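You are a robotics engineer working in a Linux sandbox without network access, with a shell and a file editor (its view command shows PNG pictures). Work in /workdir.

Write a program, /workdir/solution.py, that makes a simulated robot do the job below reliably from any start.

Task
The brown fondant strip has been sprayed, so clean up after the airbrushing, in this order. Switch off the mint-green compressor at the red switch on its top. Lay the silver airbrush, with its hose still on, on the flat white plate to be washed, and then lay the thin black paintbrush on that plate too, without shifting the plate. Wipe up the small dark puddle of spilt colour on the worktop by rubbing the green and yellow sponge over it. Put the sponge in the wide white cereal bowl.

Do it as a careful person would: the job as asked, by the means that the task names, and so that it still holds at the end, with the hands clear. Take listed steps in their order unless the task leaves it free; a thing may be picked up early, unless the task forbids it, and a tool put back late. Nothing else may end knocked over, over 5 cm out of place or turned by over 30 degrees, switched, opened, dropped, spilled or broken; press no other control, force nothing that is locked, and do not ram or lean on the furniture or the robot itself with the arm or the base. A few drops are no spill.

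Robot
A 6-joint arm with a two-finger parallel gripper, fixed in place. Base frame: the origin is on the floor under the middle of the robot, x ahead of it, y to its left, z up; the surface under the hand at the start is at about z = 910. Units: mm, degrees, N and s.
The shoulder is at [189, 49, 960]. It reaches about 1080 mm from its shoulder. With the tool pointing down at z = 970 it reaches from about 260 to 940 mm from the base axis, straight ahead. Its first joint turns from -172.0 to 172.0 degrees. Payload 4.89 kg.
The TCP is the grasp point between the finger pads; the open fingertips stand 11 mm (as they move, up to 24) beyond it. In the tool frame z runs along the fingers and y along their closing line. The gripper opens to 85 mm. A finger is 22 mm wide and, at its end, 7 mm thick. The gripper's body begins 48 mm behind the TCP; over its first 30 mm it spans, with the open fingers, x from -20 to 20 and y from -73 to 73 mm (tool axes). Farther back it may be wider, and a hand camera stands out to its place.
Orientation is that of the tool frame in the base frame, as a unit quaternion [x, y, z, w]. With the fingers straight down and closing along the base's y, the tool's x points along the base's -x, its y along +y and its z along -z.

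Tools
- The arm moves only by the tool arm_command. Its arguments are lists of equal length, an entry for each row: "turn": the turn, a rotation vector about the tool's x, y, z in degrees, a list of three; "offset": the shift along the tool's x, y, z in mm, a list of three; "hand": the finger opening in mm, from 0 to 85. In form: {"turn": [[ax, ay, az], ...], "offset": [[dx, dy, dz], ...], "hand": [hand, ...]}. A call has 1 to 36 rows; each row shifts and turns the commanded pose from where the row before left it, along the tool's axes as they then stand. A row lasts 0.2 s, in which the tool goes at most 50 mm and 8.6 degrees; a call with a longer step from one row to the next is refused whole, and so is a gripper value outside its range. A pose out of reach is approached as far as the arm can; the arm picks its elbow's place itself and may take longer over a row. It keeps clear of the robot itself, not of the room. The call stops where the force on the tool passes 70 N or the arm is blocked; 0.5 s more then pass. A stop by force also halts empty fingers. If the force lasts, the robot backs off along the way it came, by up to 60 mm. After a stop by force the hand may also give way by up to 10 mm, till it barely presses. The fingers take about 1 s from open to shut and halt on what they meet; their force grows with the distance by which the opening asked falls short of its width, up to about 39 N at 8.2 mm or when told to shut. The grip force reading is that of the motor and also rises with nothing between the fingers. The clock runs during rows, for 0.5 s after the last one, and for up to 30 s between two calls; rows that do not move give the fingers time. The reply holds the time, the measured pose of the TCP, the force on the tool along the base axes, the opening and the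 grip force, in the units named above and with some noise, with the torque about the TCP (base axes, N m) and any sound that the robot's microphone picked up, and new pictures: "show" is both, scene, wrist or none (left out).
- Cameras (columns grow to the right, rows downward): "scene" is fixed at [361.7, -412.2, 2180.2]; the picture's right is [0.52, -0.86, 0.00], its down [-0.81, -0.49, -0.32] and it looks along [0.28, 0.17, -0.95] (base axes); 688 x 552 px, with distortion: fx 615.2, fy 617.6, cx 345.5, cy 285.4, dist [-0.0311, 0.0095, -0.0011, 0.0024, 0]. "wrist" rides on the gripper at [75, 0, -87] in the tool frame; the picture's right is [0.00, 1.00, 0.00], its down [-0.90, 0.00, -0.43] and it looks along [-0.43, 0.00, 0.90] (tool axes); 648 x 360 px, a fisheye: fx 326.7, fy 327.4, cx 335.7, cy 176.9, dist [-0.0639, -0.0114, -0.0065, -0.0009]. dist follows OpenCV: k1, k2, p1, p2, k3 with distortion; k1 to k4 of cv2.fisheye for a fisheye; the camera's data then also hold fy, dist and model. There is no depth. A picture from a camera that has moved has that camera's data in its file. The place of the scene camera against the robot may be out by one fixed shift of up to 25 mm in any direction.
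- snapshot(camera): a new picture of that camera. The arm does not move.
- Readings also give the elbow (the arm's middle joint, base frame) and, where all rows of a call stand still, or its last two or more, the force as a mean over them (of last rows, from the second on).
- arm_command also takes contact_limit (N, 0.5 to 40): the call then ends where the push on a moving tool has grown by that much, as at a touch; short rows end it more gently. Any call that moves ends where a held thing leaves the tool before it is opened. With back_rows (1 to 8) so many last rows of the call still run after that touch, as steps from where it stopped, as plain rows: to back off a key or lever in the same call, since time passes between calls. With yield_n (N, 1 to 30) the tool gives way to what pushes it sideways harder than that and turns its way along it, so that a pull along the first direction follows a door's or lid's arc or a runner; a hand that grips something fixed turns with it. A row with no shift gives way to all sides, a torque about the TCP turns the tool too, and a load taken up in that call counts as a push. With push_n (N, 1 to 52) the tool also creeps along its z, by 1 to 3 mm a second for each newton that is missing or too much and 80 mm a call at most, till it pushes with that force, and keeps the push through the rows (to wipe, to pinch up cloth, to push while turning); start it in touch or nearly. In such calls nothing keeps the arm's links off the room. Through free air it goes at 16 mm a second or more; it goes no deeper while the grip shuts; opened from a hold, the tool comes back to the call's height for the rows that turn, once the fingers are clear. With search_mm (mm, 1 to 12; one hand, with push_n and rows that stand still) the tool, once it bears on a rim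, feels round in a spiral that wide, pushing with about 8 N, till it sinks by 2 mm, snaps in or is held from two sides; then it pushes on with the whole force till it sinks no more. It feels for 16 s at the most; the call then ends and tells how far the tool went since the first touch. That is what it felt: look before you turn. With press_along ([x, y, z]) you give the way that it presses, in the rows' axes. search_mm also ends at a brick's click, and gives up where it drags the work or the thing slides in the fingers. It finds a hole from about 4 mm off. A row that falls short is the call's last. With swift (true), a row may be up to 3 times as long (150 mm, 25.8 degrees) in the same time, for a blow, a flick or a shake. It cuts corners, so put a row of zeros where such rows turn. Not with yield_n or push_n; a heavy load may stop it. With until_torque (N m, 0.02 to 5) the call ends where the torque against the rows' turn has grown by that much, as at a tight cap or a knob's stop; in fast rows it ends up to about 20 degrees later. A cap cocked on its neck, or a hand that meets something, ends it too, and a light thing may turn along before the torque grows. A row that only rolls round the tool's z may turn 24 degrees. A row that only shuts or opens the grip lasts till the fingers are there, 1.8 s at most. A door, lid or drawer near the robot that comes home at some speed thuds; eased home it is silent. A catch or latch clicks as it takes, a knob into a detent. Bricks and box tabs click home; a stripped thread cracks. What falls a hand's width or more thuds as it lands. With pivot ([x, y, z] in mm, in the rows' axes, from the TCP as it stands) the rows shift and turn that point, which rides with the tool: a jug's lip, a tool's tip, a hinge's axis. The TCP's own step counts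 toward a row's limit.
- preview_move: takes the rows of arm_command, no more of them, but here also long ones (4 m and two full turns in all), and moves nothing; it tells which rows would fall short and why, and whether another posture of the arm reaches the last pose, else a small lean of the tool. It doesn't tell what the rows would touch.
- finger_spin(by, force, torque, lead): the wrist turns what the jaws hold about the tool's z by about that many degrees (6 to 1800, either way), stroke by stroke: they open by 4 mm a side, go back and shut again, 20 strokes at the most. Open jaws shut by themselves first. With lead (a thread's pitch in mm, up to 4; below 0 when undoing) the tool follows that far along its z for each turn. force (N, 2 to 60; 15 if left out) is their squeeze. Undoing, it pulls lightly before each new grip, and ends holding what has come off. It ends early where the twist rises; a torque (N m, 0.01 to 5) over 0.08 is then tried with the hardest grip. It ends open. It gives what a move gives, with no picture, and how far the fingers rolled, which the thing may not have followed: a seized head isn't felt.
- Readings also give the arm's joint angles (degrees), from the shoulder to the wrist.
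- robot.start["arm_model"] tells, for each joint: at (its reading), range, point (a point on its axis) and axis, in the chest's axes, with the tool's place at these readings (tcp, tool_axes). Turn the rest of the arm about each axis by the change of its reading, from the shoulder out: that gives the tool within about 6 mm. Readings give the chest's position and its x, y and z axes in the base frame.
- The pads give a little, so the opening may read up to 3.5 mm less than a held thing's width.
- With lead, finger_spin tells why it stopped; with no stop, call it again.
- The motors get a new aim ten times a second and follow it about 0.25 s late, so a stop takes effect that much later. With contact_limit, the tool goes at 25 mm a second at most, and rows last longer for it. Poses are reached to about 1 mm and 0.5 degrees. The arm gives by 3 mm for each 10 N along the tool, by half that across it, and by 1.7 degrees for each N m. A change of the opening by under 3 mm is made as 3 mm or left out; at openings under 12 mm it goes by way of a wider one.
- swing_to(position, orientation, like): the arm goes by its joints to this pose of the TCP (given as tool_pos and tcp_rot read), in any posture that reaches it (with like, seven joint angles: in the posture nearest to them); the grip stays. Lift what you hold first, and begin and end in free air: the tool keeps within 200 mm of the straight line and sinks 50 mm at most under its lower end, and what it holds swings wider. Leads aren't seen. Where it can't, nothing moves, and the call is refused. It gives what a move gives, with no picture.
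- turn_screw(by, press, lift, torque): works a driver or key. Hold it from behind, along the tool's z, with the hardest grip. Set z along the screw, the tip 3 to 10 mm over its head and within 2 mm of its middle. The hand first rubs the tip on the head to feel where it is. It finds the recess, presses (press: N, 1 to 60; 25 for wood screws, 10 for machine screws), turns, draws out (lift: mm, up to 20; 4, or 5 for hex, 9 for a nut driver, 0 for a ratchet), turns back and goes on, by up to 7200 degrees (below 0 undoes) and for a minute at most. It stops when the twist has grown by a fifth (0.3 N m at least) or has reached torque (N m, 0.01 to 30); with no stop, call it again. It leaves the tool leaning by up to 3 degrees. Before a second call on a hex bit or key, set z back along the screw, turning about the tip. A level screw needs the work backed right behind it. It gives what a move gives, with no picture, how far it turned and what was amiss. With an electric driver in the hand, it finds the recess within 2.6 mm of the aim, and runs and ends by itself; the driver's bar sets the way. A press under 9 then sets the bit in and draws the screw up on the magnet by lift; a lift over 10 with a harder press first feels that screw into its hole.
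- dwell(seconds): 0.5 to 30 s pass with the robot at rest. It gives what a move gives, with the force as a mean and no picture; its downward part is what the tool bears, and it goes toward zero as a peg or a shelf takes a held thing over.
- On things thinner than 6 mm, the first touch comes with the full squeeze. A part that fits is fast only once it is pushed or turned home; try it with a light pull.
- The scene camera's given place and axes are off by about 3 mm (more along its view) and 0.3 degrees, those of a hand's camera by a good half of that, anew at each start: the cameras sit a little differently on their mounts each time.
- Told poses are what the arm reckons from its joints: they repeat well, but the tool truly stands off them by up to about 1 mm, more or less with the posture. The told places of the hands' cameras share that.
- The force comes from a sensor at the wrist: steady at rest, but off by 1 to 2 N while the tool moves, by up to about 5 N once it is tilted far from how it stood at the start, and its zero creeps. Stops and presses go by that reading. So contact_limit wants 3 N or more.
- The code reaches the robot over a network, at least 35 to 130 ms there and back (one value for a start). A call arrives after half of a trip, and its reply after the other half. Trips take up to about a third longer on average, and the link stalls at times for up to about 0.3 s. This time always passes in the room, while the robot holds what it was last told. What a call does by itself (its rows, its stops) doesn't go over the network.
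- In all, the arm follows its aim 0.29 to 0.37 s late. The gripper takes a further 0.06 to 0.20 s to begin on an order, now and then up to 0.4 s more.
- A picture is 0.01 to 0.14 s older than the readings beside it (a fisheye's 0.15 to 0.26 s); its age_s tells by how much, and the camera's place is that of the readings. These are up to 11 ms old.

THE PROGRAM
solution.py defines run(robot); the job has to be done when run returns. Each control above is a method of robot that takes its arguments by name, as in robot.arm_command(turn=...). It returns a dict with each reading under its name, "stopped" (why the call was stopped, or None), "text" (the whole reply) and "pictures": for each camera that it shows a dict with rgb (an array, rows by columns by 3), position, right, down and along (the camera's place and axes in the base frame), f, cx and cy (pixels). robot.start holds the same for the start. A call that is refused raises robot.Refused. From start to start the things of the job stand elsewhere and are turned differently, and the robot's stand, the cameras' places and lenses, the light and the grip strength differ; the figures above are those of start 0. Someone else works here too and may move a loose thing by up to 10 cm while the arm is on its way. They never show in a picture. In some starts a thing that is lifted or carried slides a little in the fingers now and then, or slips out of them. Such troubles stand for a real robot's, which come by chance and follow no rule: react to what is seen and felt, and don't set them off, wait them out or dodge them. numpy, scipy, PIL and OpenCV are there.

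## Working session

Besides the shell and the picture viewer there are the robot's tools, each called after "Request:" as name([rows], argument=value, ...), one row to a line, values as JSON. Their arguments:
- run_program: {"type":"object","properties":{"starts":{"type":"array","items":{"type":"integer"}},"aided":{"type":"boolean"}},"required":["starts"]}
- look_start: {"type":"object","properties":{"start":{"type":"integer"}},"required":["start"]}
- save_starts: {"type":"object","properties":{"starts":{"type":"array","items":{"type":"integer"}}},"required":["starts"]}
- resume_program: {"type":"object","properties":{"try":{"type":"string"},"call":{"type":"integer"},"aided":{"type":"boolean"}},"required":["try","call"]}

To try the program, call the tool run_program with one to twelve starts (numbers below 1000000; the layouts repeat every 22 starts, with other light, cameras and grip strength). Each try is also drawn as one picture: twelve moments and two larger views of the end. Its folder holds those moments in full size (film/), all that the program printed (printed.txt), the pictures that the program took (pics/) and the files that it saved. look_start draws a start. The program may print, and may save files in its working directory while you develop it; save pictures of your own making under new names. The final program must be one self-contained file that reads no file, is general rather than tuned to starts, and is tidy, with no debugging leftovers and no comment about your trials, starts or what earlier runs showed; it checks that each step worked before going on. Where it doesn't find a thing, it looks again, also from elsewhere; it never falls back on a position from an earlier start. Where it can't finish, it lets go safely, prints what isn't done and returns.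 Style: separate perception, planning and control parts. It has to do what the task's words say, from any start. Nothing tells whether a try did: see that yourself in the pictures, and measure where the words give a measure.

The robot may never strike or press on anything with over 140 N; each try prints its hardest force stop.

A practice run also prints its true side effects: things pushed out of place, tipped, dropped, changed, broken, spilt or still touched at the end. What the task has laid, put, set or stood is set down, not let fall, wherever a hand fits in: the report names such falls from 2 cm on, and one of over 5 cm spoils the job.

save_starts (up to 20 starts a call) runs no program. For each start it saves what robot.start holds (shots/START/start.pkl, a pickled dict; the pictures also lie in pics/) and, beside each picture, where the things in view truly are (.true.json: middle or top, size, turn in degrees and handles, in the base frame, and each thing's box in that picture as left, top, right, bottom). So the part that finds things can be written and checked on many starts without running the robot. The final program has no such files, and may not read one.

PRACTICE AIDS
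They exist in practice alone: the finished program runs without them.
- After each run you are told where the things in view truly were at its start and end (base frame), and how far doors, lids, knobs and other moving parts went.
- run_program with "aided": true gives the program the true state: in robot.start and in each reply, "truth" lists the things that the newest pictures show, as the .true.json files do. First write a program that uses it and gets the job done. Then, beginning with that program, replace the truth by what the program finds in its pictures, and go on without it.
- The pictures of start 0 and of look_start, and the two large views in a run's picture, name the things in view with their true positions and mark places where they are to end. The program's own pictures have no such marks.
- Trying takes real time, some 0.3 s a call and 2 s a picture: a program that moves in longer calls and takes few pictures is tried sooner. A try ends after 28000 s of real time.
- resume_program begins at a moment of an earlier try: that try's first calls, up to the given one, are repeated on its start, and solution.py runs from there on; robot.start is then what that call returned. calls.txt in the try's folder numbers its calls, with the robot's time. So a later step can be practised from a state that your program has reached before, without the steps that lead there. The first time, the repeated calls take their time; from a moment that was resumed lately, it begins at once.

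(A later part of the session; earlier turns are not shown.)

Request:
run_program(starts=[12,14,16,17,19,20], aided=true)

```text
start 12: the program ran to its end; ended at 255 s after 93 calls; force stops 0; side effects: none; picture: runs/016_start12/film.png
truly, at the start (base frame, mm): compressor switch middle [747.0, 740.0, 996.0], turned to 24.0 degrees (shut 0.0, open 24.0); airbrush middle [1035.0, 155.0, 916.0], turned -36.0 degrees; side plate middle [820.0, 278.0, 920.0], turned 21.0 degrees; fine paintbrush middle [656.0, -87.0, 914.0], turned 114.0 degrees; sponge middle [332.0, 177.0, 926.0]; small bowl top [232.0, 453.0, 918.0], turned -86.0 degrees
truly, at the end (base frame, mm): compressor switch middle [747.0, 739.0, 996.0], turned to -0.0 degrees (shut 0.0, open 24.0); airbrush middle [844.0, 250.0, 924.0], turned 24.0 degrees; side plate middle [823.0, 276.0, 920.0], turned 19.0 degrees; fine paintbrush middle [808.0, 294.0, 927.0], turned -142.0 degrees; sponge middle [231.0, 453.0, 950.0]; small bowl top [232.0, 453.0, 918.0], turned -86.0 degrees; cereal bowl middle [232.0, 453.0, 944.0], turned -86.0 degrees; striped cake middle [406.0, 647.0, 991.0], turned -45.0 degrees
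truly, parts that move: compressor switch turns from 0 (shut) to 24 (open) degrees: 24 at the start, -0 to 24 on the way, -0 at the end; pressure dial turns from 0 (shut) to 180 (open) degrees: 90 at the start, 90 to 90 on the way, 90 at the end; red colour flip lid turns from 0 (shut) to 165 (open) degrees: -0 at the start, -0 to -0 on the way, -0 at the end; blue colour flip lid turns from 0 (shut) to 165 (open) degrees: -0 at the start, -0 to -0 on the way, -0 at the end; brown colour flip lid turns from 0 (shut) to 165 (open) degrees: 104 at the start, 104 to 104 on the way, 104 at the end; airbrush trigger slides from 0 (shut) to 4 (open) mm: -0 at the start, -0 to -0 on the way, -0 at the end; stock cupboard drawer slides from 0 (shut) to 475 (open) mm: 0 at the start, 0 to 0 on the way, 0 at the end; top tool unit drawer slides from 0 (shut) to 475 (open) mm: 0 at the start, 0 to 0 on the way, 0 at the end
lay_airbrush: injected drop
lay_paintbrush: injected drop
wipe: injected drop
All done.

start 14: the program ran to its end; ended at 271 s after 97 calls; force stops 0; side effects: none; picture: runs/016_start14/film.png
truly, at the start (base frame, mm): compressor switch middle [1051.0, 44.0, 996.0], turned to 24.0 degrees (shut 0.0, open 24.0); airbrush middle [841.0, -572.0, 916.0], turned -81.0 degrees; side plate middle [875.0, -306.0, 922.0], turned 83.0 degrees; fine paintbrush middle [553.0, -673.0, 914.0], turned 57.0 degrees; sponge middle [381.0, -135.0, 926.0]; small bowl top [453.0, 127.0, 918.0], turned 10.0 degrees
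truly, at the end (base frame, mm): compressor switch middle [1051.0, 44.0, 996.0], turned to -0.0 degrees (shut 0.0, open 24.0); airbrush middle [862.0, -342.0, 929.0], turned -39.0 degrees; side plate middle [875.0, -307.0, 922.0], turned 83.0 degrees; fine paintbrush middle [881.0, -290.0, 928.0], turned 156.0 degrees; sponge middle [453.0, 127.0, 950.0]; small bowl top [453.0, 127.0, 918.0], turned 10.0 degrees; cereal bowl middle [453.0, 127.0, 944.0], turned 10.0 degrees; striped cake middle [745.0, 220.0, 991.0], turned -90.0 degrees
truly, parts that move: compressor switch turns from 0 (shut) to 24 (open) degrees: 24 at the start, -0 to 24 on the way, -0 at the end; pressure dial turns from 0 (shut) to 180 (open) degrees: 90 at the start, 90 to 90 on the way, 90 at the end; red colour flip lid turns from 0 (shut) to 165 (open) degrees: -0 at the start, -0 to -0 on the way, -0 at the end; blue colour flip lid turns from 0 (shut) to 165 (open) degrees: -0 at the start, -0 to -0 on the way, -0 at the end; airbrush trigger slides from 0 (shut) to 4 (open) mm: -0 at the start, -0 to -0 on the way, -0 at the end; brown colour flip lid turns from 0 (shut) to 165 (open) degrees: 104 at the start, 104 to 104 on the way, 104 at the end; case lid turns from 0 (shut) to 115 (open) degrees: -0 at the start, -0 to -0 on the way, -0 at the end; stock cupboard drawer slides from 0 (shut) to 475 (open) mm: 0 at the start, 0 to 0 on the way, 0 at the end
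lay_airbrush: injected drop
lay_paintbrush: injected drop
wipe: injected drop
All done.

start 16: the program ran to its end; ended at 276 s after 98 calls; force stops 0; side effects: none; picture: runs/016_start16/film.png
truly, at the start (base frame, mm): compressor switch middle [1051.0, 44.0, 996.0], turned to 24.0 degrees (shut 0.0, open 24.0); airbrush middle [841.0, -573.0, 916.0], turned -81.0 degrees; side plate middle [845.0, -290.0, 920.0], turned 52.0 degrees; fine paintbrush middle [510.0, -594.0, 914.0], turned 116.0 degrees; sponge middle [362.0, 22.0, 926.0]; small bowl top [464.0, 228.0, 918.0], turned -36.0 degrees; cereal bowl middle [464.0, 228.0, 944.0], turned -36.0 degrees
truly, at the end (base frame, mm): compressor switch middle [1051.0, 44.0, 996.0], turned to -0.0 degrees (shut 0.0, open 24.0); airbrush middle [831.0, -327.0, 927.0], turned -29.0 degrees; side plate middle [838.0, -290.0, 920.0], turned 50.0 degrees; fine paintbrush middle [843.0, -272.0, 927.0], turned 161.0 degrees; sponge middle [464.0, 229.0, 950.0]; small bowl top [464.0, 228.0, 918.0], turned -36.0 degrees; cereal bowl middle [464.0, 228.0, 944.0], turned -36.0 degrees; striped cake middle [745.0, 220.0, 991.0], turned -90.0 degrees
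truly, parts that move: compressor switch turns from 0 (shut) to 24 (open) degrees: 24 at the start, -0 to 24 on the way, -0 at the end; pressure dial turns from 0 (shut) to 180 (open) degrees: 90 at the start, 90 to 90 on the way, 90 at the end; red colour flip lid turns from 0 (shut) to 165 (open) degrees: -0 at the start, -0 to -0 on the way, -0 at the end; blue colour flip lid turns from 0 (shut) to 165 (open) degrees: -0 at the start, -0 to -0 on the way, -0 at the end; airbrush trigger slides from 0 (shut) to 4 (open) mm: -0 at the start, -0 to -0 on the way, -0 at the end; brown colour flip lid turns from 0 (shut) to 165 (open) degrees: 104 at the start, 104 to 104 on the way, 104 at the end; case lid turns from 0 (shut) to 115 (open) degrees: -0 at the start, -0 to -0 on the way, -0 at the end; turntable plate turns from 0 (shut) to 360 (open) degrees: 0 at the start, 0 to 0 on the way, 0 at the end
lay_airbrush: injected drop
lay_paintbrush: injected drop
wipe: the fingers closed to 54.3 mm without a hold
wipe: injected drop
All done.

start 17: the program ran to its end; ended at 306 s after 117 calls; force stops 0; side effects: none; picture: runs/016_start17/film.png
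truly, at the start (base frame, mm): compressor switch middle [1051.0, 44.0, 996.0], turned to 24.0 degrees (shut 0.0, open 24.0); airbrush middle [841.0, -573.0, 916.0], turned -81.0 degrees; side plate middle [817.0, -294.0, 920.0], turned -134.0 degrees; fine paintbrush middle [533.0, -674.0, 914.0], turned -177.0 degrees; sponge middle [425.0, -143.0, 926.0]; small bowl top [486.0, 86.0, 918.0], turned 71.0 degrees; cereal bowl middle [486.0, 86.0, 944.0], turned 71.0 degrees
truly, at the end (base frame, mm): compressor switch middle [1051.0, 44.0, 996.0], turned to -0.0 degrees (shut 0.0, open 24.0); airbrush middle [808.0, -328.0, 927.0], turned -26.0 degrees; side plate middle [816.0, -293.0, 920.0], turned -133.0 degrees; fine paintbrush middle [822.0, -277.0, 927.0], turned 167.0 degrees; sponge middle [485.0, 86.0, 950.0]; small bowl top [486.0, 86.0, 918.0], turned 71.0 degrees; cereal bowl middle [486.0, 86.0, 944.0], turned 71.0 degrees; striped cake middle [745.0, 220.0, 991.0], turned -90.0 degrees
truly, parts that move: compressor switch turns from 0 (shut) to 24 (open) degrees: 24 at the start, -0 to 24 on the way, -0 at the end; pressure dial turns from 0 (shut) to 180 (open) degrees: 90 at the start, 90 to 90 on the way, 90 at the end; red colour flip lid turns from 0 (shut) to 165 (open) degrees: -0 at the start, -0 to -0 on the way, -0 at the end; blue colour flip lid turns from 0 (shut) to 165 (open) degrees: -0 at the start, -0 to -0 on the way, -0 at the end; brown colour flip lid turns from 0 (shut) to 165 (open) degrees: 104 at the start, 104 to 104 on the way, 104 at the end; airbrush trigger slides from 0 (shut) to 4 (open) mm: -0 at the start, -0 to -0 on the way, -0 at the end; stock cupboard drawer slides from 0 (shut) to 475 (open) mm: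 0 at the start, 0 to 0 on the way, 0 at the end; case lid turns from 0 (shut) to 115 (open) degrees: -0 at the start, -0 to -0 on the way, -0 at the end
lay_airbrush: injected drop
lay_paintbrush: injected drop
lay_paintbrush: the fingers came down on something
wipe: injected drop
All done.

start 19: the program ran to its end; ended at 247 s after 100 calls; force stops 0; side effects: sponge was laid on the spill, not wiped over it; picture: runs/016_start19/film.png
truly, at the start (base frame, mm): compressor switch middle [783.0, 704.0, 996.0], turned to 24.0 degrees (shut 0.0, open 24.0); airbrush middle [1070.0, 119.0, 916.0], turned -36.0 degrees; side plate middle [798.0, 276.0, 920.0], turned 21.0 degrees; fine paintbrush middle [835.0, -88.0, 914.0], turned -10.0 degrees; sponge middle [386.0, 276.0, 926.0]; small bowl top [261.0, 424.0, 918.0], turned -7.0 degrees; cereal bowl middle [261.0, 424.0, 944.0], turned -7.0 degrees
truly, at the end (base frame, mm): compressor switch middle [782.0, 703.0, 996.0], turned to -0.0 degrees (shut 0.0, open 24.0); airbrush middle [821.0, 249.0, 927.0], turned 27.0 degrees; side plate middle [795.0, 271.0, 920.0], turned 19.0 degrees; fine paintbrush middle [801.0, 160.0, 929.0], turned 24.0 degrees; sponge middle [386.0, 276.0, 926.0]; small bowl top [261.0, 424.0, 918.0], turned -7.0 degrees; cereal bowl middle [261.0, 424.0, 944.0], turned -7.0 degrees; striped cake middle [442.0, 612.0, 991.0], turned -45.0 degrees
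truly, parts that move: compressor switch turns from 0 (shut) to 24 (open) degrees: 24 at the start, -0 to 24 on the way, -0 at the end; pressure dial turns from 0 (shut) to 180 (open) degrees: 90 at the start, 90 to 90 on the way, 90 at the end; red colour flip lid turns from 0 (shut) to 165 (open) degrees: -0 at the start, -0 to -0 on the way, -0 at the end; blue colour flip lid turns from 0 (shut) to 165 (open) degrees: -0 at the start, -0 to -0 on the way, -0 at the end; brown colour flip lid turns from 0 (shut) to 165 (open) degrees: 104 at the start, 104 to 104 on the way, 104 at the end; airbrush trigger slides from 0 (shut) to 4 (open) mm: -0 at the start, -0 to -0 on the way, -0 at the end; stock cupboard drawer slides from 0 (shut) to 475 (open) mm: 0 at the start, 0 to 0 on the way, 0 at the end; case lid turns from 0 (shut) to 115 (open) degrees: -0 at the start, -0 to -0 on the way, -0 at the end
lay_airbrush: injected drop
lay_paintbrush: injected drop
lay_paintbrush: the paintbrush does not stay in one place
lay_paintbrush: the paintbrush does not stay in one place
lay_paintbrush: the paintbrush does not stay in one place
lay_paintbrush: the paintbrush does not stay in one place
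lay_paintbrush: the paintbrush does not stay in one place
lay_paintbrush: the paintbrush does not stay in one place
Not done: lay the paintbrush on the plate; wipe up the puddle; put the sponge in the bowl

start 20: the program ran to its end; ended at 261 s after 94 calls; force stops 0; side effects: none; picture: runs/016_start20/film.png
truly, at the start (base frame, mm): compressor switch middle [1051.0, -56.0, 996.0], turned to 24.0 degrees (shut 0.0, open 24.0); airbrush middle [841.0, -673.0, 916.0], turned -81.0 degrees; side plate middle [758.0, -385.0, 920.0], turned -29.0 degrees; fine paintbrush middle [441.0, -553.0, 914.0], turned -70.0 degrees; sponge middle [523.0, -214.0, 926.0]; small bowl top [448.0, 73.0, 918.0], turned 82.0 degrees; cereal bowl middle [448.0, 73.0, 944.0], turned 82.0 degrees; striped cake middle [745.0, 120.0, 991.0], turned -90.0 degrees
truly, at the end (base frame, mm): compressor switch middle [1051.0, -56.0, 996.0], turned to -0.0 degrees (shut 0.0, open 24.0); airbrush middle [748.0, -405.0, 925.0], turned -16.0 degrees; side plate middle [757.0, -376.0, 920.0], turned -35.0 degrees; fine paintbrush middle [757.0, -348.0, 928.0], turned -2.0 degrees; sponge middle [448.0, 73.0, 950.0]; small bowl top [448.0, 73.0, 918.0], turned 82.0 degrees; cereal bowl middle [448.0, 73.0, 944.0], turned 82.0 degrees; striped cake middle [745.0, 120.0, 991.0], turned -90.0 degrees
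truly, parts that move: compressor switch turns from 0 (shut) to 24 (open) degrees: 24 at the start, -0 to 24 on the way, -0 at the end; pressure dial turns from 0 (shut) to 180 (open) degrees: 90 at the start, 90 to 90 on the way, 90 at the end; red colour flip lid turns from 0 (shut) to 165 (open) degrees: -0 at the start, -0 to -0 on the way, -0 at the end; blue colour flip lid turns from 0 (shut) to 165 (open) degrees: -0 at the start, -0 to -0 on the way, -0 at the end; brown colour flip lid turns from 0 (shut) to 165 (open) degrees: 104 at the start, 104 to 104 on the way, 104 at the end; airbrush trigger slides from 0 (shut) to 4 (open) mm: -0 at the start, -0 to -0 on the way, -0 at the end; stock cupboard drawer slides from 0 (shut) to 475 (open) mm: 0 at the start, 0 to 0 on the way, 0 at the end; top tool unit drawer slides from 0 (shut) to 475 (open) mm: 0 at the start, 0 to 0 on the way, 0 at the end
lay_airbrush: injected drop
lay_paintbrush: injected drop
wipe: injected drop
All done.
```

```bash
cd /workdir; wc -l src/*.py; cat src/0_head.py; cat src/1_perc.py
```

```text
   99 src/0_head.py
  512 src/1_perc.py
  259 src/2_plan.py
  114 src/3_ctrl.py
  413 src/4_job.py
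 1397 total
"""Clean up after airbrushing.

Switches the compressor off, lays the airbrush and the paintbrush on the plate,
wipes the puddle with the sponge and puts the sponge in the bowl.

Parts: geometry, perception (pictures -> places), planning (places -> hand poses),
control (hand poses -> robot calls) and the job that ties them together.
Units are mm, degrees, N and s; places are in the base frame.
"""
from contextlib import contextmanager, suppress
from dataclasses import dataclass, replace

import cv2
import numpy as np
from scipy.spatial.transform import Rotation
from scipy.stats import siegelslopes

# The things of the job. Places on a thing are (along, across) in its own axes.
WORKTOP = 910.0
WORK_RANGE = 1260.0
ROCKER_TOP = WORKTOP + 88
ROCKER_TO_DIAL = np.array([5.0, -67.0])
ROCKER_TO_LAMP, LAMP_HEIGHT = np.array([-43.0, -58.6]), WORKTOP + 57
PLATE_WELL, PLATE_RADIUS, PLATE_FLOOR, PLATE_RIM = 65.0, 101.5, WORKTOP + 9, WORKTOP + 20
BOWL_RADIUS, BOWL_RIM, BOWL_SEAT = 75.5, WORKTOP + 68, WORKTOP + 24
AIRBRUSH_ENDS, AIRBRUSH_GRIPS = (-60.0, 86.0), (23, 29, 35, 41, 47, 53)
PAINTBRUSH_ENDS, PAINTBRUSH_GRIPS, PAINTBRUSH_HANDLE = (-85.0, 85.0), (0, *range(-60, 61, 6)), 155.0
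SPONGE_SIZE = (90.0, 60.0, 32.0)
STRIP_TOP = WORKTOP + 4

# The hand and the way it handles them.
FINGER_WIDTH = 22.0
CAMERA_PLACE, CAMERA_TILT = np.array([75.0, 0.0, -87.0]), 25.4
FULL_OPENING, SLIM_OPENING = 85.0, 28.0
FULL_SQUEEZE = 8.2  # the grip is at its strongest when asked to be this much under a thing's width
PINCH_FORCE = 27.0  # a round rod rolls between pads that squeeze it much harder
SPONGE_SQUEEZE, SPONGE_CLEARANCE = 46.0, 12.0
SPONGE_LEVEL = WORKTOP + 33  # of the TCP while the held sponge lies on the worktop
CARRY_HEIGHT = 45.0
AIRBRUSH_CARRY_HEIGHT = 72.0  # its nozzle clears the plate's rim even if it sags in the fingers
CLEAR_HEIGHT = WORKTOP + 215  # the hand passes over the cakes and bottles from here up


# ======================================================================================
# Geometry
# ======================================================================================

def direction(heading):
    """Level unit vector (x, y) for a heading."""
    return np.array([np.cos(np.radians(heading)), np.sin(np.radians(heading))])


def heading_of(vector):
    return float(np.degrees(np.arctan2(vector[1], vector[0])))


def wrap(angle, period=360.0):
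    return (angle + period / 2) % period - period / 2


def distance(a, b):
    return float(np.linalg.norm(np.asarray(a)[:2] - np.asarray(b)[:2]))


def fingertip_length(opening):
    """How far the fingertips stand beyond the TCP at this opening."""
    return 24.0 - 13.0 * (np.clip(opening, 0, 85) / 85.0) ** 2.4


@dataclass
class Thing:
    """A thing seen from above. `side` is +1 or -1 for the two ways a flat shape can lie."""
    xy: np.ndarray
    heading: float = 0.0
    score: float = 1.0
    side: int = 1
    outline: np.ndarray = None

    def point(self, along, across=0.0):
        return (self.xy + along * direction(self.heading)
                + self.side * across * direction(self.heading + 90))

    def agrees(self, other, along, across):
        """Whether another sighting has the thing in the same place, within these margins."""
        offset = other.xy - self.xy
        return (abs(offset @ direction(self.heading)) < along and abs(offset @ direction(self.heading + 90)) < across
                and abs(wrap(other.heading - self.heading, 180)) < 10)



def spots(along, across):
    """A grid of places in a shape's own axes."""
    return np.array([(a, b) for a in np.atleast_1d(along) for b in np.atleast_1d(across)], float)


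def under_fingers(tool, along, half_width):
    """The places that the fingers sweep as they shut on a slim tool."""
    across = np.arange(9, SLIM_OPENING / 2 + 9, 2)
    return np.array([tool.point(*spot) for spot in spots(along + np.linspace(-half_width, half_width, 13), np.r_[-across, across])])

# ======================================================================================
# Perception
# ======================================================================================

class Picture:
    """A picture with its camera model. `shift` corrects the told place of the camera."""

    def __init__(self, data, shift=(0, 0, 0)):
        self.rgb = np.ascontiguousarray(data["rgb"])
        self.position = np.array(data["position"], float) + shift
        self.axes = np.array([data["right"], data["down"], data["along"]], float)
        self.focal = np.array([data["f"], data.get("fy", data["f"])])
        self.centre = np.array([data["cx"], data["cy"]])
        self.dist = np.array(data.get("dist", np.zeros(5)), float)
        self.fisheye = data.get("model") == "fisheye"
        self.clear = np.full(self.rgb.shape[:2], 255, np.uint8)

    def project(self, points):
        """Pixels of points; those outside the lens's field land far outside the picture."""
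        x, y, z = np.moveaxis((points - self.position) @ self.axes.T, -1, 0)
        k, radius = self.dist, np.hypot(x, y) + 1e-9
        angle = np.arctan2(radius, z)
        if self.fisheye:
            scale = angle * np.polyval([k[3], k[2], k[1], k[0], 1], angle ** 2) / radius
            u, v = x * scale, y * scale
        else:
            x, y = x / np.maximum(z, 1), y / np.maximum(z, 1)
            r2 = x * x + y * y
            scale = np.polyval([k[4], k[1], k[0], 1], r2)
            u = x * scale + 2 * k[2] * x * y + k[3] * (r2 + 2 * x * x)
            v = y * scale + 2 * k[3] * x * y + k[2] * (r2 + 2 * y * y)
        pixels = np.stack([u, v], -1) * self.focal + self.centre
        pixels[angle > 1.02] = -1e4
        return pixels.astype(np.float32)

    def hide(self, corners):
        """Mark what lies behind the convex body with these corners as not seen."""
        blend = np.linspace(0, 1, 7)[:, None, None, None]
        pixels = self.project((corners[:, None] * blend + corners[None] * (1 - blend)).reshape(-1, 3))
        pixels = pixels[pixels[:, 0] > -9e3]
        if len(pixels) > 2:
            cv2.fillConvexPoly(self.clear, cv2.convexHull(pixels.astype(np.int32)), 0)


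def sample(image, pixels):
    """Values of a one-channel image at (column, row) positions of any array shape."""
    flat = np.asarray(pixels, np.float32).reshape(-1, 2)
    padded = np.resize(flat, (-(-len(flat) // 1024), 1024, 2))
    values = cv2.remap(image, padded, None, cv2.INTER_LINEAR)
    return values.ravel()[:len(flat)].reshape(np.shape(pixels)[:-1])


def tool_to_base(reading, points):
    return Rotation.from_quat(reading["tcp_rot"]).apply(points) + reading["tool_pos"]


def wrist_picture(reading, shift, holds_sponge):
    """The hand camera's picture with the hand's own parts hidden; `shift` is in the tool's axes."""
    picture = Picture(reading["pictures"]["wrist"], Rotation.from_quat(reading["tcp_rot"]).apply(shift))
    inner, tip = reading["opening"] / 2, fingertip_length(reading["opening"])
    pad = [(x, y, z) for x in (-12, 13) for y, z in
           ((inner - 1.5, tip), (inner + 10, tip), (inner + 20, tip - 22), (inner - 1.5, tip - 45))]
    links = [(x, y, z) for x in (-20, 20) for y, z in
             ((inner - 3, tip - 42), (inner + 24, tip - 32), (72, -48), (inner / 2, -62), (66, -62))]
    for body in (pad, links):
        for side in (1, -1):
            picture.hide(tool_to_base(reading, np.array(body) * (1, side, 1)))
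    if holds_sponge:
        block = [(x, y, z) for x in (-48, 48) for y in (-32, 32) for z in (2, tip + SPONGE_CLEARANCE)]
        picture.hide(tool_to_base(reading, np.array(block)))
    return picture


def scene_picture(reading, links):
    """The fixed camera's picture with the arm's links (start, end, radius) hidden."""
    picture = Picture(reading["pictures"]["scene"])
    ball = np.array([(x, y, z) for x in (-1, 0, 1) for y in (-1, 0, 1) for z in (-1, 0, 1) if x or y or z])
    ball = ball / np.linalg.norm(ball, axis=1, keepdims=True)
    for start, end, radius in links:
        picture.hide(np.r_[start + ball * radius, end + ball * radius])
    return picture


def wrist_camera_shift(reading):
    """How far the hand camera sits off its told place, from where it shows the open pads.

    The shift is in the tool's axes; it is None if the pads do not stand out.
    """
    picture = Picture(reading["pictures"]["wrist"])
    level = cv2.GaussianBlur(np.log(picture.rgb[..., 0].astype(np.float32) + 10), (0, 0), 0.8)
    inner, tip = reading["opening"] / 2 + 0.5, fingertip_length(reading["opening"]) - 1
    front, back, outer = 10.2, -11.8, inner + 6.5
    edges = [((front, inner + 1, tip), (front, outer - 1, tip), (0.4, 0, 0.4)),
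             ((front - 2, inner, tip), (back + 2, inner, tip), (0, -0.5, 0)),
             ((back, inner, tip - 3), (back, inner, tip - 25), (0, -0.5, 0)),
             ((front, outer, tip - 2), (front, outer, tip - 9), (0, 0.5, 0))]
    pairs = np.concatenate([np.linspace(a, b, 8)[:, None] + np.outer((1, -1), out) for a, b, out in edges])
    pairs = np.concatenate([pairs, pairs * (1, -1, 1)])
    grid = np.stack(np.meshgrid(*[np.arange(-7, 8.0)] * 3), -1).reshape(-1, 3)
    shift = np.zeros(3)
    for size in (1.0, 0.15):
        shifts = shift + grid * size
        points = tool_to_base(reading, (pairs[None] - shifts[:, None, None]).reshape(-1, 3))
        values = sample(level, picture.project(points)).reshape(len(shifts), -1, 2)
        contrast = np.tanh((values[..., 0] - values[..., 1]) / 0.6).mean(axis=1)
        shift = shifts[contrast.argmax()]
    return shift if contrast.max() > 0.3 else None


class TopView:
    """A square of a picture laid out on the level plane at height z: columns x, rows y."""

    def __init__(self, picture, middle, reach, z, step):
        self.step, self.z, self.eye = step, z, picture.position
        self.origin = np.asarray(middle, float)[:2] - reach
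        ticks = np.arange(0, 2 * reach, step)
        x, y = np.meshgrid(self.origin[0] + ticks, self.origin[1] + ticks)
        pixels = picture.project(np.dstack([x, y, np.full_like(x, z)]))
        self.seen = cv2.remap(picture.clear, pixels, None, cv2.INTER_LINEAR) == 255
        self.seen &= np.hypot(x, y) < WORK_RANGE
        rgb = cv2.remap(picture.rgb, pixels, None, cv2.INTER_LINEAR).astype(np.float32)
        if self.seen.any():
            rgb[~self.seen] = np.median(rgb[self.seen], axis=0)
        self.red, self.green, self.blue = cv2.split(cv2.GaussianBlur(rgb, (0, 0), 0.7) + 6)
        self.grey = (self.red + self.green + self.blue) / 3
        self.coolness = np.log(self.blue / self.red)

    def at(self, image, places):
        return sample(np.asarray(image, np.float32), (places - self.origin) / self.step)

    def place(self, pixels):
        return self.origin + np.asarray(pixels, float) * self.step

    def places(self, mask):
        return self.place(np.argwhere(mask)[:, ::-1])

    def within(self, xy, radius):
        rows, columns = np.indices(self.seen.shape)
        return np.linalg.norm(self.place(np.dstack([columns, rows])) - xy, axis=-1) < radius

    def brush(self, width):
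        size = max(1, int(width / self.step)) | 1
        return cv2.getStructuringElement(cv2.MORPH_ELLIPSE, (size, size))

    def blur(self, image, sigma):
        return cv2.GaussianBlur(np.asarray(image, np.float32), (0, 0), sigma / self.step)

    def background(self, image, width):
        """Local median over a window this wide."""
        low, span = image.min(), np.ptp(image) + 1e-6
        coded = ((image - low) / span * 255).astype(np.uint8)
        median = cv2.medianBlur(coded, max(3, int(width / self.step) | 1))
        return median.astype(np.float32) * span / 255 + low

    def darkness(self, width=45):
        """0 for what is as bright as its surroundings, 1 for black."""
        return np.clip(1 - self.grey / self.background(self.grey, width), 0, 1)

    def edges(self):
        """How clear an edge is at each place (0 to 1), and that times (cos, sin) of twice its heading."""
        squares = 0
        for image in (np.log(self.grey), 1.5 * self.coolness):
            by_y, by_x = np.gradient(self.blur(image, 0.9), self.step)
            squares = squares + np.array([by_x ** 2 + by_y ** 2, by_y ** 2 - by_x ** 2, -2 * by_x * by_y])
        squares = np.array([self.blur(square, 1.2) for square in squares])
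        strength, *grain = (self.blur(square / (squares[0] + 0.04 ** 2), 1.0) for square in squares)
        return strength, grain

    def is_red(self):
        return (self.red > 1.9 * self.green) & (self.red > 1.7 * self.blue) & (self.green < 1.3 * self.blue)

    def is_mint(self):
        return (self.green > 1.14 * self.red) & (self.blue > 1.05 * self.red) & (self.blue < 1.12 * self.green)

    def is_worktop(self):
        """The speckled tan surface, also where the lamp's glare pales it."""
        speckle = self.blur(np.minimum(np.abs(self.grey / self.blur(self.grey, 8) - 1), 0.04), 8)
        tan = (self.red > 0.98 * self.green) & (self.red > self.blue) & (self.red < 1.45 * self.green)
        return tan & ((self.coolness < -0.25) | (speckle > 0.014)) & self.seen

    def blobs(self, mask, least_area, most_area):
        """Outlines (as places) and areas of the connected parts of a mask."""
        contours, _ = cv2.findContours((mask & self.seen).astype(np.uint8), cv2.RETR_EXTERNAL,
                                       cv2.CHAIN_APPROX_NONE)
        for contour in contours:
            area = (cv2.contourArea(contour) + len(contour) / 2) * self.step ** 2
            if least_area <= area <= most_area:
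                yield self.place(contour[:, 0]), area


def ring(radius, count=72):
    return radius * direction(np.arange(count) * 360 / count).T


def rectangle(outline):
    """Middle, length, width and long heading of the smallest rectangle round an outline."""
    middle, (a, b), angle = cv2.minAreaRect(outline.astype(np.float32))
    return np.array(middle), max(a, b), min(a, b), angle if a >= b else angle + 90


def centroid(outline):
    moments = cv2.moments(outline.astype(np.float32))
    return np.array([moments["m10"], moments["m01"]]) / moments["m00"]


def best_first(things):
    return sorted(things, key=lambda thing: -thing.score)


def find_switch(picture, middle, reach):
    """The red rocker beside the black dial in a mint frame; it heads from OFF to ON."""
    view = TopView(picture, middle, reach, ROCKER_TOP, 0.6 if reach < 150 else 1.5)
    mint, dark, found = view.is_mint(), view.darkness(70), []
    for outline, _ in view.blobs(view.is_red(), 150, 900):
        rocker = centroid(outline)
        headings = np.arange(0, 360, 2.0)
        offset = np.linalg.norm(ROCKER_TO_DIAL) * direction(headings + heading_of(ROCKER_TO_DIAL)).T
        dial = view.at(view.blur(dark * ~view.is_red(), 7), rocker + offset)
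        frame = np.array([[-36, across] for across in range(20, -110, -8)]
< truncated lines 327-362 >
                break
            excess, weights = radii[peak] - radius, rim.astype(float)
            for _ in range(6):
                move = np.linalg.lstsq(spokes * weights[:, None], (excess - growth) * weights, rcond=None)[0]
                growth = np.clip(np.median((excess - spokes @ move)[rim]), -3, 3)
                misfit = excess - spokes @ move - growth
                weights = rim / np.hypot(1, misfit / 1.5)
            middle = middle + move
        else:
            sharp = rim & (np.abs(misfit) < 2.2)
            inside = view.at(view.coolness, middle + 0.87 * radius * spokes[sharp])
            if sharp.sum() > max(28, 0.55 * shown.sum()) and np.median(inside) > -0.16:
                found.append(Thing(middle, score=sharp.sum() / len(spokes)))
    return best_first(found)


def away_from_red(view, discs, radius):
    """Leave out the round tops of things with red stripes or seams."""
    red = view.is_red()
    return [disc for disc in discs
            if view.at(red, disc.xy + np.concatenate([ring(radius * part, 180) for part in (0.5, 0.8, 1.08)])).mean() < 0.015]


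def find_plate(picture, middle, reach):
    view = TopView(picture, middle, reach + PLATE_RADIUS, PLATE_RIM, 1.5 if reach < 300 else 2.5)
    return away_from_red(view, find_discs(view, PLATE_RADIUS), PLATE_RADIUS)


def find_bowl(picture, middle, reach):
    view = TopView(picture, middle, reach + BOWL_RADIUS, BOWL_RIM, 1.5 if reach < 300 else 2.5)
    return away_from_red(view, find_discs(view, BOWL_RADIUS), BOWL_RADIUS)


def find_sponge(picture, middle, reach, rests_on=WORKTOP):
    """A green block of the sponge's size; failing that, a green and yellow one."""
    length, width, height = SPONGE_SIZE
    view = TopView(picture, middle, reach + 60, rests_on + height - 3, 1.0 if reach < 300 else 2.0)
    green = (view.green > 1.4 * view.red) & (view.green > 1.04 * view.blue)
    yellow = (view.green > 0.76 * view.red) & (view.green < 1.4 * view.red) & (view.green > 1.85 * view.blue)
    found = []
    for mask, weight in ((green, 1.0), (green | yellow, 0.5)):
        mask = cv2.morphologyEx(mask.astype(np.uint8), cv2.MORPH_CLOSE, view.brush(5))
        mask = cv2.morphologyEx(mask, cv2.MORPH_OPEN, view.brush(9)) > 0
        for outline, area in view.blobs(mask, 0.7 * length * width, 1.6 * length * width):
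            centre, long, short, heading = rectangle(outline)
            misfit = abs(long - length) + abs(short - width)
            if misfit < 28 and area > 0.85 * long * short:
                found.append(Thing(centre, heading, weight * (1 - misfit / 60), outline=outline))
    return best_first(found)


def find_puddle(picture, middle, reach, least_area=1200):
    """A dark purplish patch on the open worktop. Shadows are warmer and the hose is blacker."""
    view = TopView(picture, middle, reach + 60, WORKTOP, 1.0 if reach < 300 else 2.0)
    dark = 1 - view.grey / view.background(view.grey, 170)
    cool = view.blur(view.coolness - view.background(view.coolness, 170), 1.5)
    purple = view.blur(np.log(view.red * view.blue / view.green ** 2), 2)
    purple -= view.background(np.clip(purple, -0.3, 0.3), 170)
    black = cv2.dilate((view.darkness(30) > 0.55).astype(np.uint8), view.brush(7)) > 0
    stain = ((dark > 0.17) | (purple > 0.08)) & (dark > -0.1) & (cool > -0.04) & (purple > 0.01) & ~black
    mask = cv2.morphologyEx(stain.astype(np.uint8), cv2.MORPH_OPEN, view.brush(4))
    mask = cv2.morphologyEx(mask, cv2.MORPH_CLOSE, view.brush(12))
    mask = cv2.morphologyEx(mask, cv2.MORPH_OPEN, view.brush(np.sqrt(least_area) / 2)) > 0
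    worktop, found = view.is_worktop(), []
    plain = (np.abs(dark) < 0.25) & (np.abs(purple) < 0.07) & (np.abs(cool) < 0.22) & view.seen
    for outline, area in view.blobs(mask, least_area, 5200):
        centre, long, short, heading = rectangle(outline)
        inside = centre + (outline - centre) * 0.75
        around = centre + np.concatenate([ring(long / 2 + gap) for gap in (8, 18, 28)])
        shown = max(view.at(view.seen, around).sum(), 0.6 * len(around))
        tint = np.clip(np.median(view.at(purple, inside)) / 0.05, 0, 1)
        score = (view.at(plain, around).sum() / shown) ** 2 * tint * min(1.0, area / (1.5 * least_area))
        if (long < 120 and short > 0.35 * long and 0.13 < np.median(view.at(dark, inside)) < 0.62
                and view.at(worktop, around).sum() > 0.3 * shown and score > 0.35):
            found.append(Thing(centre, heading, score, outline=outline))
    return best_first(found)


def fit_shape(rate, seeds, turns, sides, least):
    """Poses of a flat shape that rate best, sought from seed places and then refined.

    `rate(lay)` scores many poses at once; `lay(spots)` gives the places of spots for each pose.
    """
    def scores(poses, side):
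        ahead = direction(poses[:, 2]).T[:, None]
        left = side * direction(poses[:, 2] + 90).T[:, None]
        return rate(lambda local: poses[:, None, :2] + ahead * local[:, :1] + left * local[:, 1:])

    tried = []
    for side in sides if len(seeds) else ():
        table = np.array([scores(np.c_[seeds, np.full(len(seeds), turn)], side) for turn in turns])
        best = np.unravel_index(np.argsort(-table, axis=None)[:400], table.shape)
        tried += [(table[i, j], np.r_[seeds[j], turns[i]], side) for i, j in zip(*best)]
    nudges = np.stack(np.meshgrid(*[(-2, -1, 0, 1, 2)] * 3), -1).reshape(-1, 3)
    found, starts = [], []
    for _, pose, side in sorted(tried, key=lambda entry: -entry[0]):
        if len(starts) < 12 and all(distance(pose, other) > 15 or abs(wrap(pose[2] - other[2])) > 30 for other in starts):
            starts.append(pose)
            for size in (2.0, 2.0, 1.0, 1.0, 0.5, 0.25):
                rated = scores(pose + nudges * size, side)
                pose = pose + nudges[rated.argmax()] * size
            if rated.max() > least:
                found.append(Thing(pose[:2], wrap(pose[2]), float(rated.max()), side))
    return best_first(found)


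def seed_places(view, mask, spacing, most):
    stride = max(1, round(spacing / view.step))
    places = view.origin + np.argwhere((mask & view.seen)[::stride, ::stride])[:, ::-1] * stride * view.step
    return places[::len(places) // most + 1]


def find_airbrush(picture, middle, reach, rests_on=WORKTOP):
    """The airbrush by its barrel, colour cup and air valve with the black hose end.

    Its place is where the valve meets the barrel, it heads from nozzle to tail, and its
    side is that of the cup. Each part counts by the metal's hue and by the run of its edges.
    """
    view = TopView(picture, middle, reach + 90, rests_on + 6, 1.0 if reach < 300 else 2.0)
    dark, backdrop = view.darkness(), view.background(view.coolness, 45)
    on_white = np.clip((backdrop + 0.14) / 0.1, 0, 1)
    cooler = (view.coolness - backdrop) / np.maximum(-0.5 * backdrop, 0.1)
    duller = np.maximum((backdrop - view.coolness) / 0.1, (dark - 0.1) / 0.3)
    not_black = np.clip((0.78 - view.blur(dark, 1.5)) / 0.2, 0, 1) * view.seen
    not_brown = np.clip((view.coolness + 0.55) / 0.15, 0, 1)
    metal = view.blur(np.clip((1 - on_white) * cooler + on_white * duller, 0, 1) * not_black, 2.0)
    black = view.blur(np.clip(dark / 0.55, 0, 1) * not_brown, 1.5)
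    grey = view.blur(not_brown * not_black, 1.5)
    edges, grain = view.edges()
    seen = view.blur(view.seen, 1.5)

    def rate(lay):
        twice_heading = (np.diff(lay(spots((0, 1), 0)), axis=1)[:, 0] @ (1, 1j)) ** 2

        def mean(image, along, across, skew=0.0):
            return view.at(image, lay(spots(along, across) @ ((1, 0), (skew, 1 - abs(skew) / 2)))).mean(axis=1)

        def lengthwise(*where):
            return mean(grain[0], *where) * twice_heading.real + mean(grain[1], *where) * twice_heading.imag

        def bar(along):
            flanked = np.minimum(lengthwise(along, -4), lengthwise(along, 4)) * mean(grey, along, 0)
            return np.array([mean(metal, along, (-2, 2)) - mean(metal, along, (-13, 13)),
                             flanked - np.maximum(lengthwise(along, (-15, 15)), 0) / 2])

        def fittings(skew):
            """Valve, cup and hose end; they look skewed when the airbrush lies rolled."""
            valve, sleeve, cup = ((-13, -19, -25), skew), ((-37, -43), skew), ((19, 27), skew)
            return [(mean(metal, (-1.5, 1.5), *valve) - mean(metal, (-13, 13), *valve),
                     -lengthwise((-4, 4), *valve) * mean(grey, 0, *valve)),
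                    (mean(metal, (-29, -20), *cup) - mean(metal, (-44, 14), *cup),
                     mean(edges, (-29, -24, -19), (15, 21), skew) - mean(edges, (-52, 24), *cup)),
                    (mean(black, 2, *sleeve) - mean(black, (-12, 16), *sleeve),) * 2]

        nozzle = np.where(mean(seen, (-52, -44), 0) > 0.6, bar((-48, -40)), 0.4)
        barrel = [nozzle, bar((14, 24, 34)), bar((45, 56, 67))]
        parts = np.array([barrel + fittings(skew) for skew in (-0.2, 0.0, 0.2)])
        parts = 0.75 * parts.max(axis=2) + 0.25 * parts.min(axis=2)
        return (0.7 * parts.mean(axis=1) + 0.3 * parts.min(axis=1)).max(axis=0)

    near_hose = cv2.dilate((black > 0.6).astype(np.uint8), view.brush(95)) > 0
    seeds = seed_places(view, (view.blur(np.maximum(metal, grey * edges * 0.8), 4) > 0.45) & near_hose, 4, 7000)
    return fit_shape(rate, seeds, np.arange(0, 360, 7.5), (1, -1), 0.3)


def find_paintbrush(picture, middle, reach, rests_on=WORKTOP, plate=None):
    """A straight black line of the handle's length that, unlike the hose, ends at both ends."""
    view = TopView(picture, middle, reach + 100, rests_on + 4, 1.0 if reach < 300 else 2.0)
    not_brown = view.coolness > np.minimum(view.background(view.coolness, 45) - 0.12, -0.35)
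    dark = np.clip(view.darkness() / 0.65, 0, 1) * not_brown * view.seen
    black, ends = view.blur(dark, 1.5), view.blur(dark > 0.55, 1.0)
    _, labels, boxes, _ = cv2.connectedComponentsWithStats((dark > 0.5).astype(np.uint8))
    alone = (np.hypot(boxes[:, 2], boxes[:, 3]) * view.step < 195)[labels]
    worktop = view.is_worktop()
    on_plate = view.within(plate.xy, PLATE_RADIUS + 8) if plate else np.zeros_like(worktop)
    ground = view.blur(worktop | on_plate, 4)
    hue = np.where(on_plate, np.median(view.coolness), view.coolness)
    unseen = view.blur(~view.seen, 2)

    def rate(lay):
        line = np.linspace(-64, 64, 11)
        core = view.at(black, lay(spots(line, 0)))
        flanks = [view.at(black, lay(spots(line, across))) for across in (-11, 11)]
        ridge = core - np.minimum(*flanks) / 2 - (flanks[0] + flanks[1]) / 4
        beyond = [np.maximum(view.at(ends, lay(spots(end, np.arange(-12, 13, 3)))).max(axis=1),
                             view.at(unseen, lay(spots(end, 0)))[:, 0] / 2) for end in (-96, 96)]
        tips = view.at(black, lay(spots((-82, -77, -72, 72, 77, 82), 0)))
        balance = np.abs(tips[:, :3].mean(axis=1) - tips[:, 3:].mean(axis=1))
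        sides = [lay(spots(line[::2], (across, 1.6 * across))) for across in (-16, 16)]
        lies_clear = np.minimum(1, 2 * np.minimum(*[view.at(ground, side).mean(axis=1) for side in sides]))
        hues = [np.median(view.at(hue, side), axis=1) for side in sides]
        lies_clear *= np.clip(1.4 - np.abs(hues[0] - hues[1]) / 0.25, 0.3, 1)
        return lies_clear * (0.6 * ridge.mean(axis=1) + 0.4 * core.min(axis=1) - 0.1 * balance
                             - 0.5 * np.minimum(*beyond) - 0.15 * np.maximum(*beyond)
                             + 0.15 * view.at(alone, lay(spots(0, (-1, 1)))).min(axis=1))

    seeds = seed_places(view, black > 0.5, 3, 7000)
    lines = fit_shape(rate, seeds, np.arange(0, 180, 3.0), (1,), 0.35)
    return best_first(study_paintbrush(picture, line, view.z) for line in lines)


def study_paintbrush(picture, line, z):
    """Rate a line by how straight and thick it is, and centre it, heading to the bristles."""
    image = picture.rgb.mean(axis=2, dtype=np.float32) + 6

    def grey(along, across):
        places = line.xy + spots(along, across) @ (direction(line.heading), direction(line.heading + 90))
        return sample(image, picture.project(np.c_[places, np.full(len(places), z)])).reshape(np.size(along), -1) + 1

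    def fall(end, way):
        return np.log(grey(end + way * np.arange(2, 8), 0).mean() / grey(end - way * np.arange(2, 8), 0).mean())

    def tip(end, way):
        levels = np.log(grey(end + way * np.arange(3, 28), (-4, -1, 0, 1, 4)))
        odd = np.abs(levels[:, 1:4] - levels[:, [0, 4]].mean(axis=1, keepdims=True)).max(axis=1)
        return np.minimum(odd[:12], 0.3).mean() - np.minimum(odd[15:], 0.3).mean()

    half = PAINTBRUSH_HANDLE / 2
    middle = max(np.arange(-24, 24.5), key=lambda shift: fall(shift + half, 1) + fall(shift - half, -1))
    along, across = np.arange(-70, 71, 5.0), np.arange(-12, 12.1, 0.75)
    cuts = grey(middle + along, across)
    dark = np.clip(1.6 - 2 * cuts / cuts[:, np.abs(across) > 9].mean(axis=1, keepdims=True), 0, 1) * (np.abs(across) < 9)
    width = 0.75 * np.median(dark[np.abs(along) < 30].sum(axis=1))
    course = dark @ across / (dark.sum(axis=1) + 1e-6)
    wobble = np.median(np.abs(course - np.polyval(siegelslopes(course, along), along)))
    likeness = np.clip((width - 5.5) / 1.5, 0, 1) * np.clip((0.7 - wobble) / 0.4, 0, 1)
    way = np.tanh((tip(middle + half, 1) - tip(middle - half, -1)) / 0.05)
    return Thing(line.point(middle + way * (PAINTBRUSH_ENDS[1] - half)), wrap(line.heading + 180 * (way < 0)),
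                 float(line.score + likeness) / 2)


def lamp_glow(picture, switch):
    """How many times brighter than the mint case the pilot lamp's place is; None if unseen."""
    face = np.array([np.r_[switch.point(*(ROCKER_TO_LAMP + (0, across))), LAMP_HEIGHT + up]
                     for across in np.arange(-12, 12.5) for up in np.arange(-12, 12.5)])
    pixels = picture.project(face)
    if sample(picture.clear.astype(np.float32), pixels).mean() < 230:
        return None
    green = sample(picture.rgb[..., 1].astype(np.float32), pixels)
    return float(np.percentile(green, 99) / np.median(green))


def sponge_at_fingers(picture, reading):
    """Whether the sponge's green shows between the fingertips."""
    between = tool_to_base(reading, np.array([(x, y, 18) for x in (-8, 0) for y in range(-24, 25, 4)]))
    red, green, blue = (sample(channel.astype(np.float32), picture.project(between))
                        for channel in cv2.split(picture.rgb))
    return np.mean((green > 1.4 * red) & (green > blue)) > 0.4


def clutter_beside(picture, tool, z, grips):
    """For each grip along a tool, the shares of the fingers' way that the hose and the strip take."""
    view = TopView(picture, tool.xy, 120, z, 1.0)
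    strip = view.coolness < -0.78
    hose = (view.darkness() > 0.55) & (view.coolness > -0.35)
    return [[view.at(mask, under_fingers(tool, along, 16)).mean() for mask in (hose, strip)] for along in grips]
```

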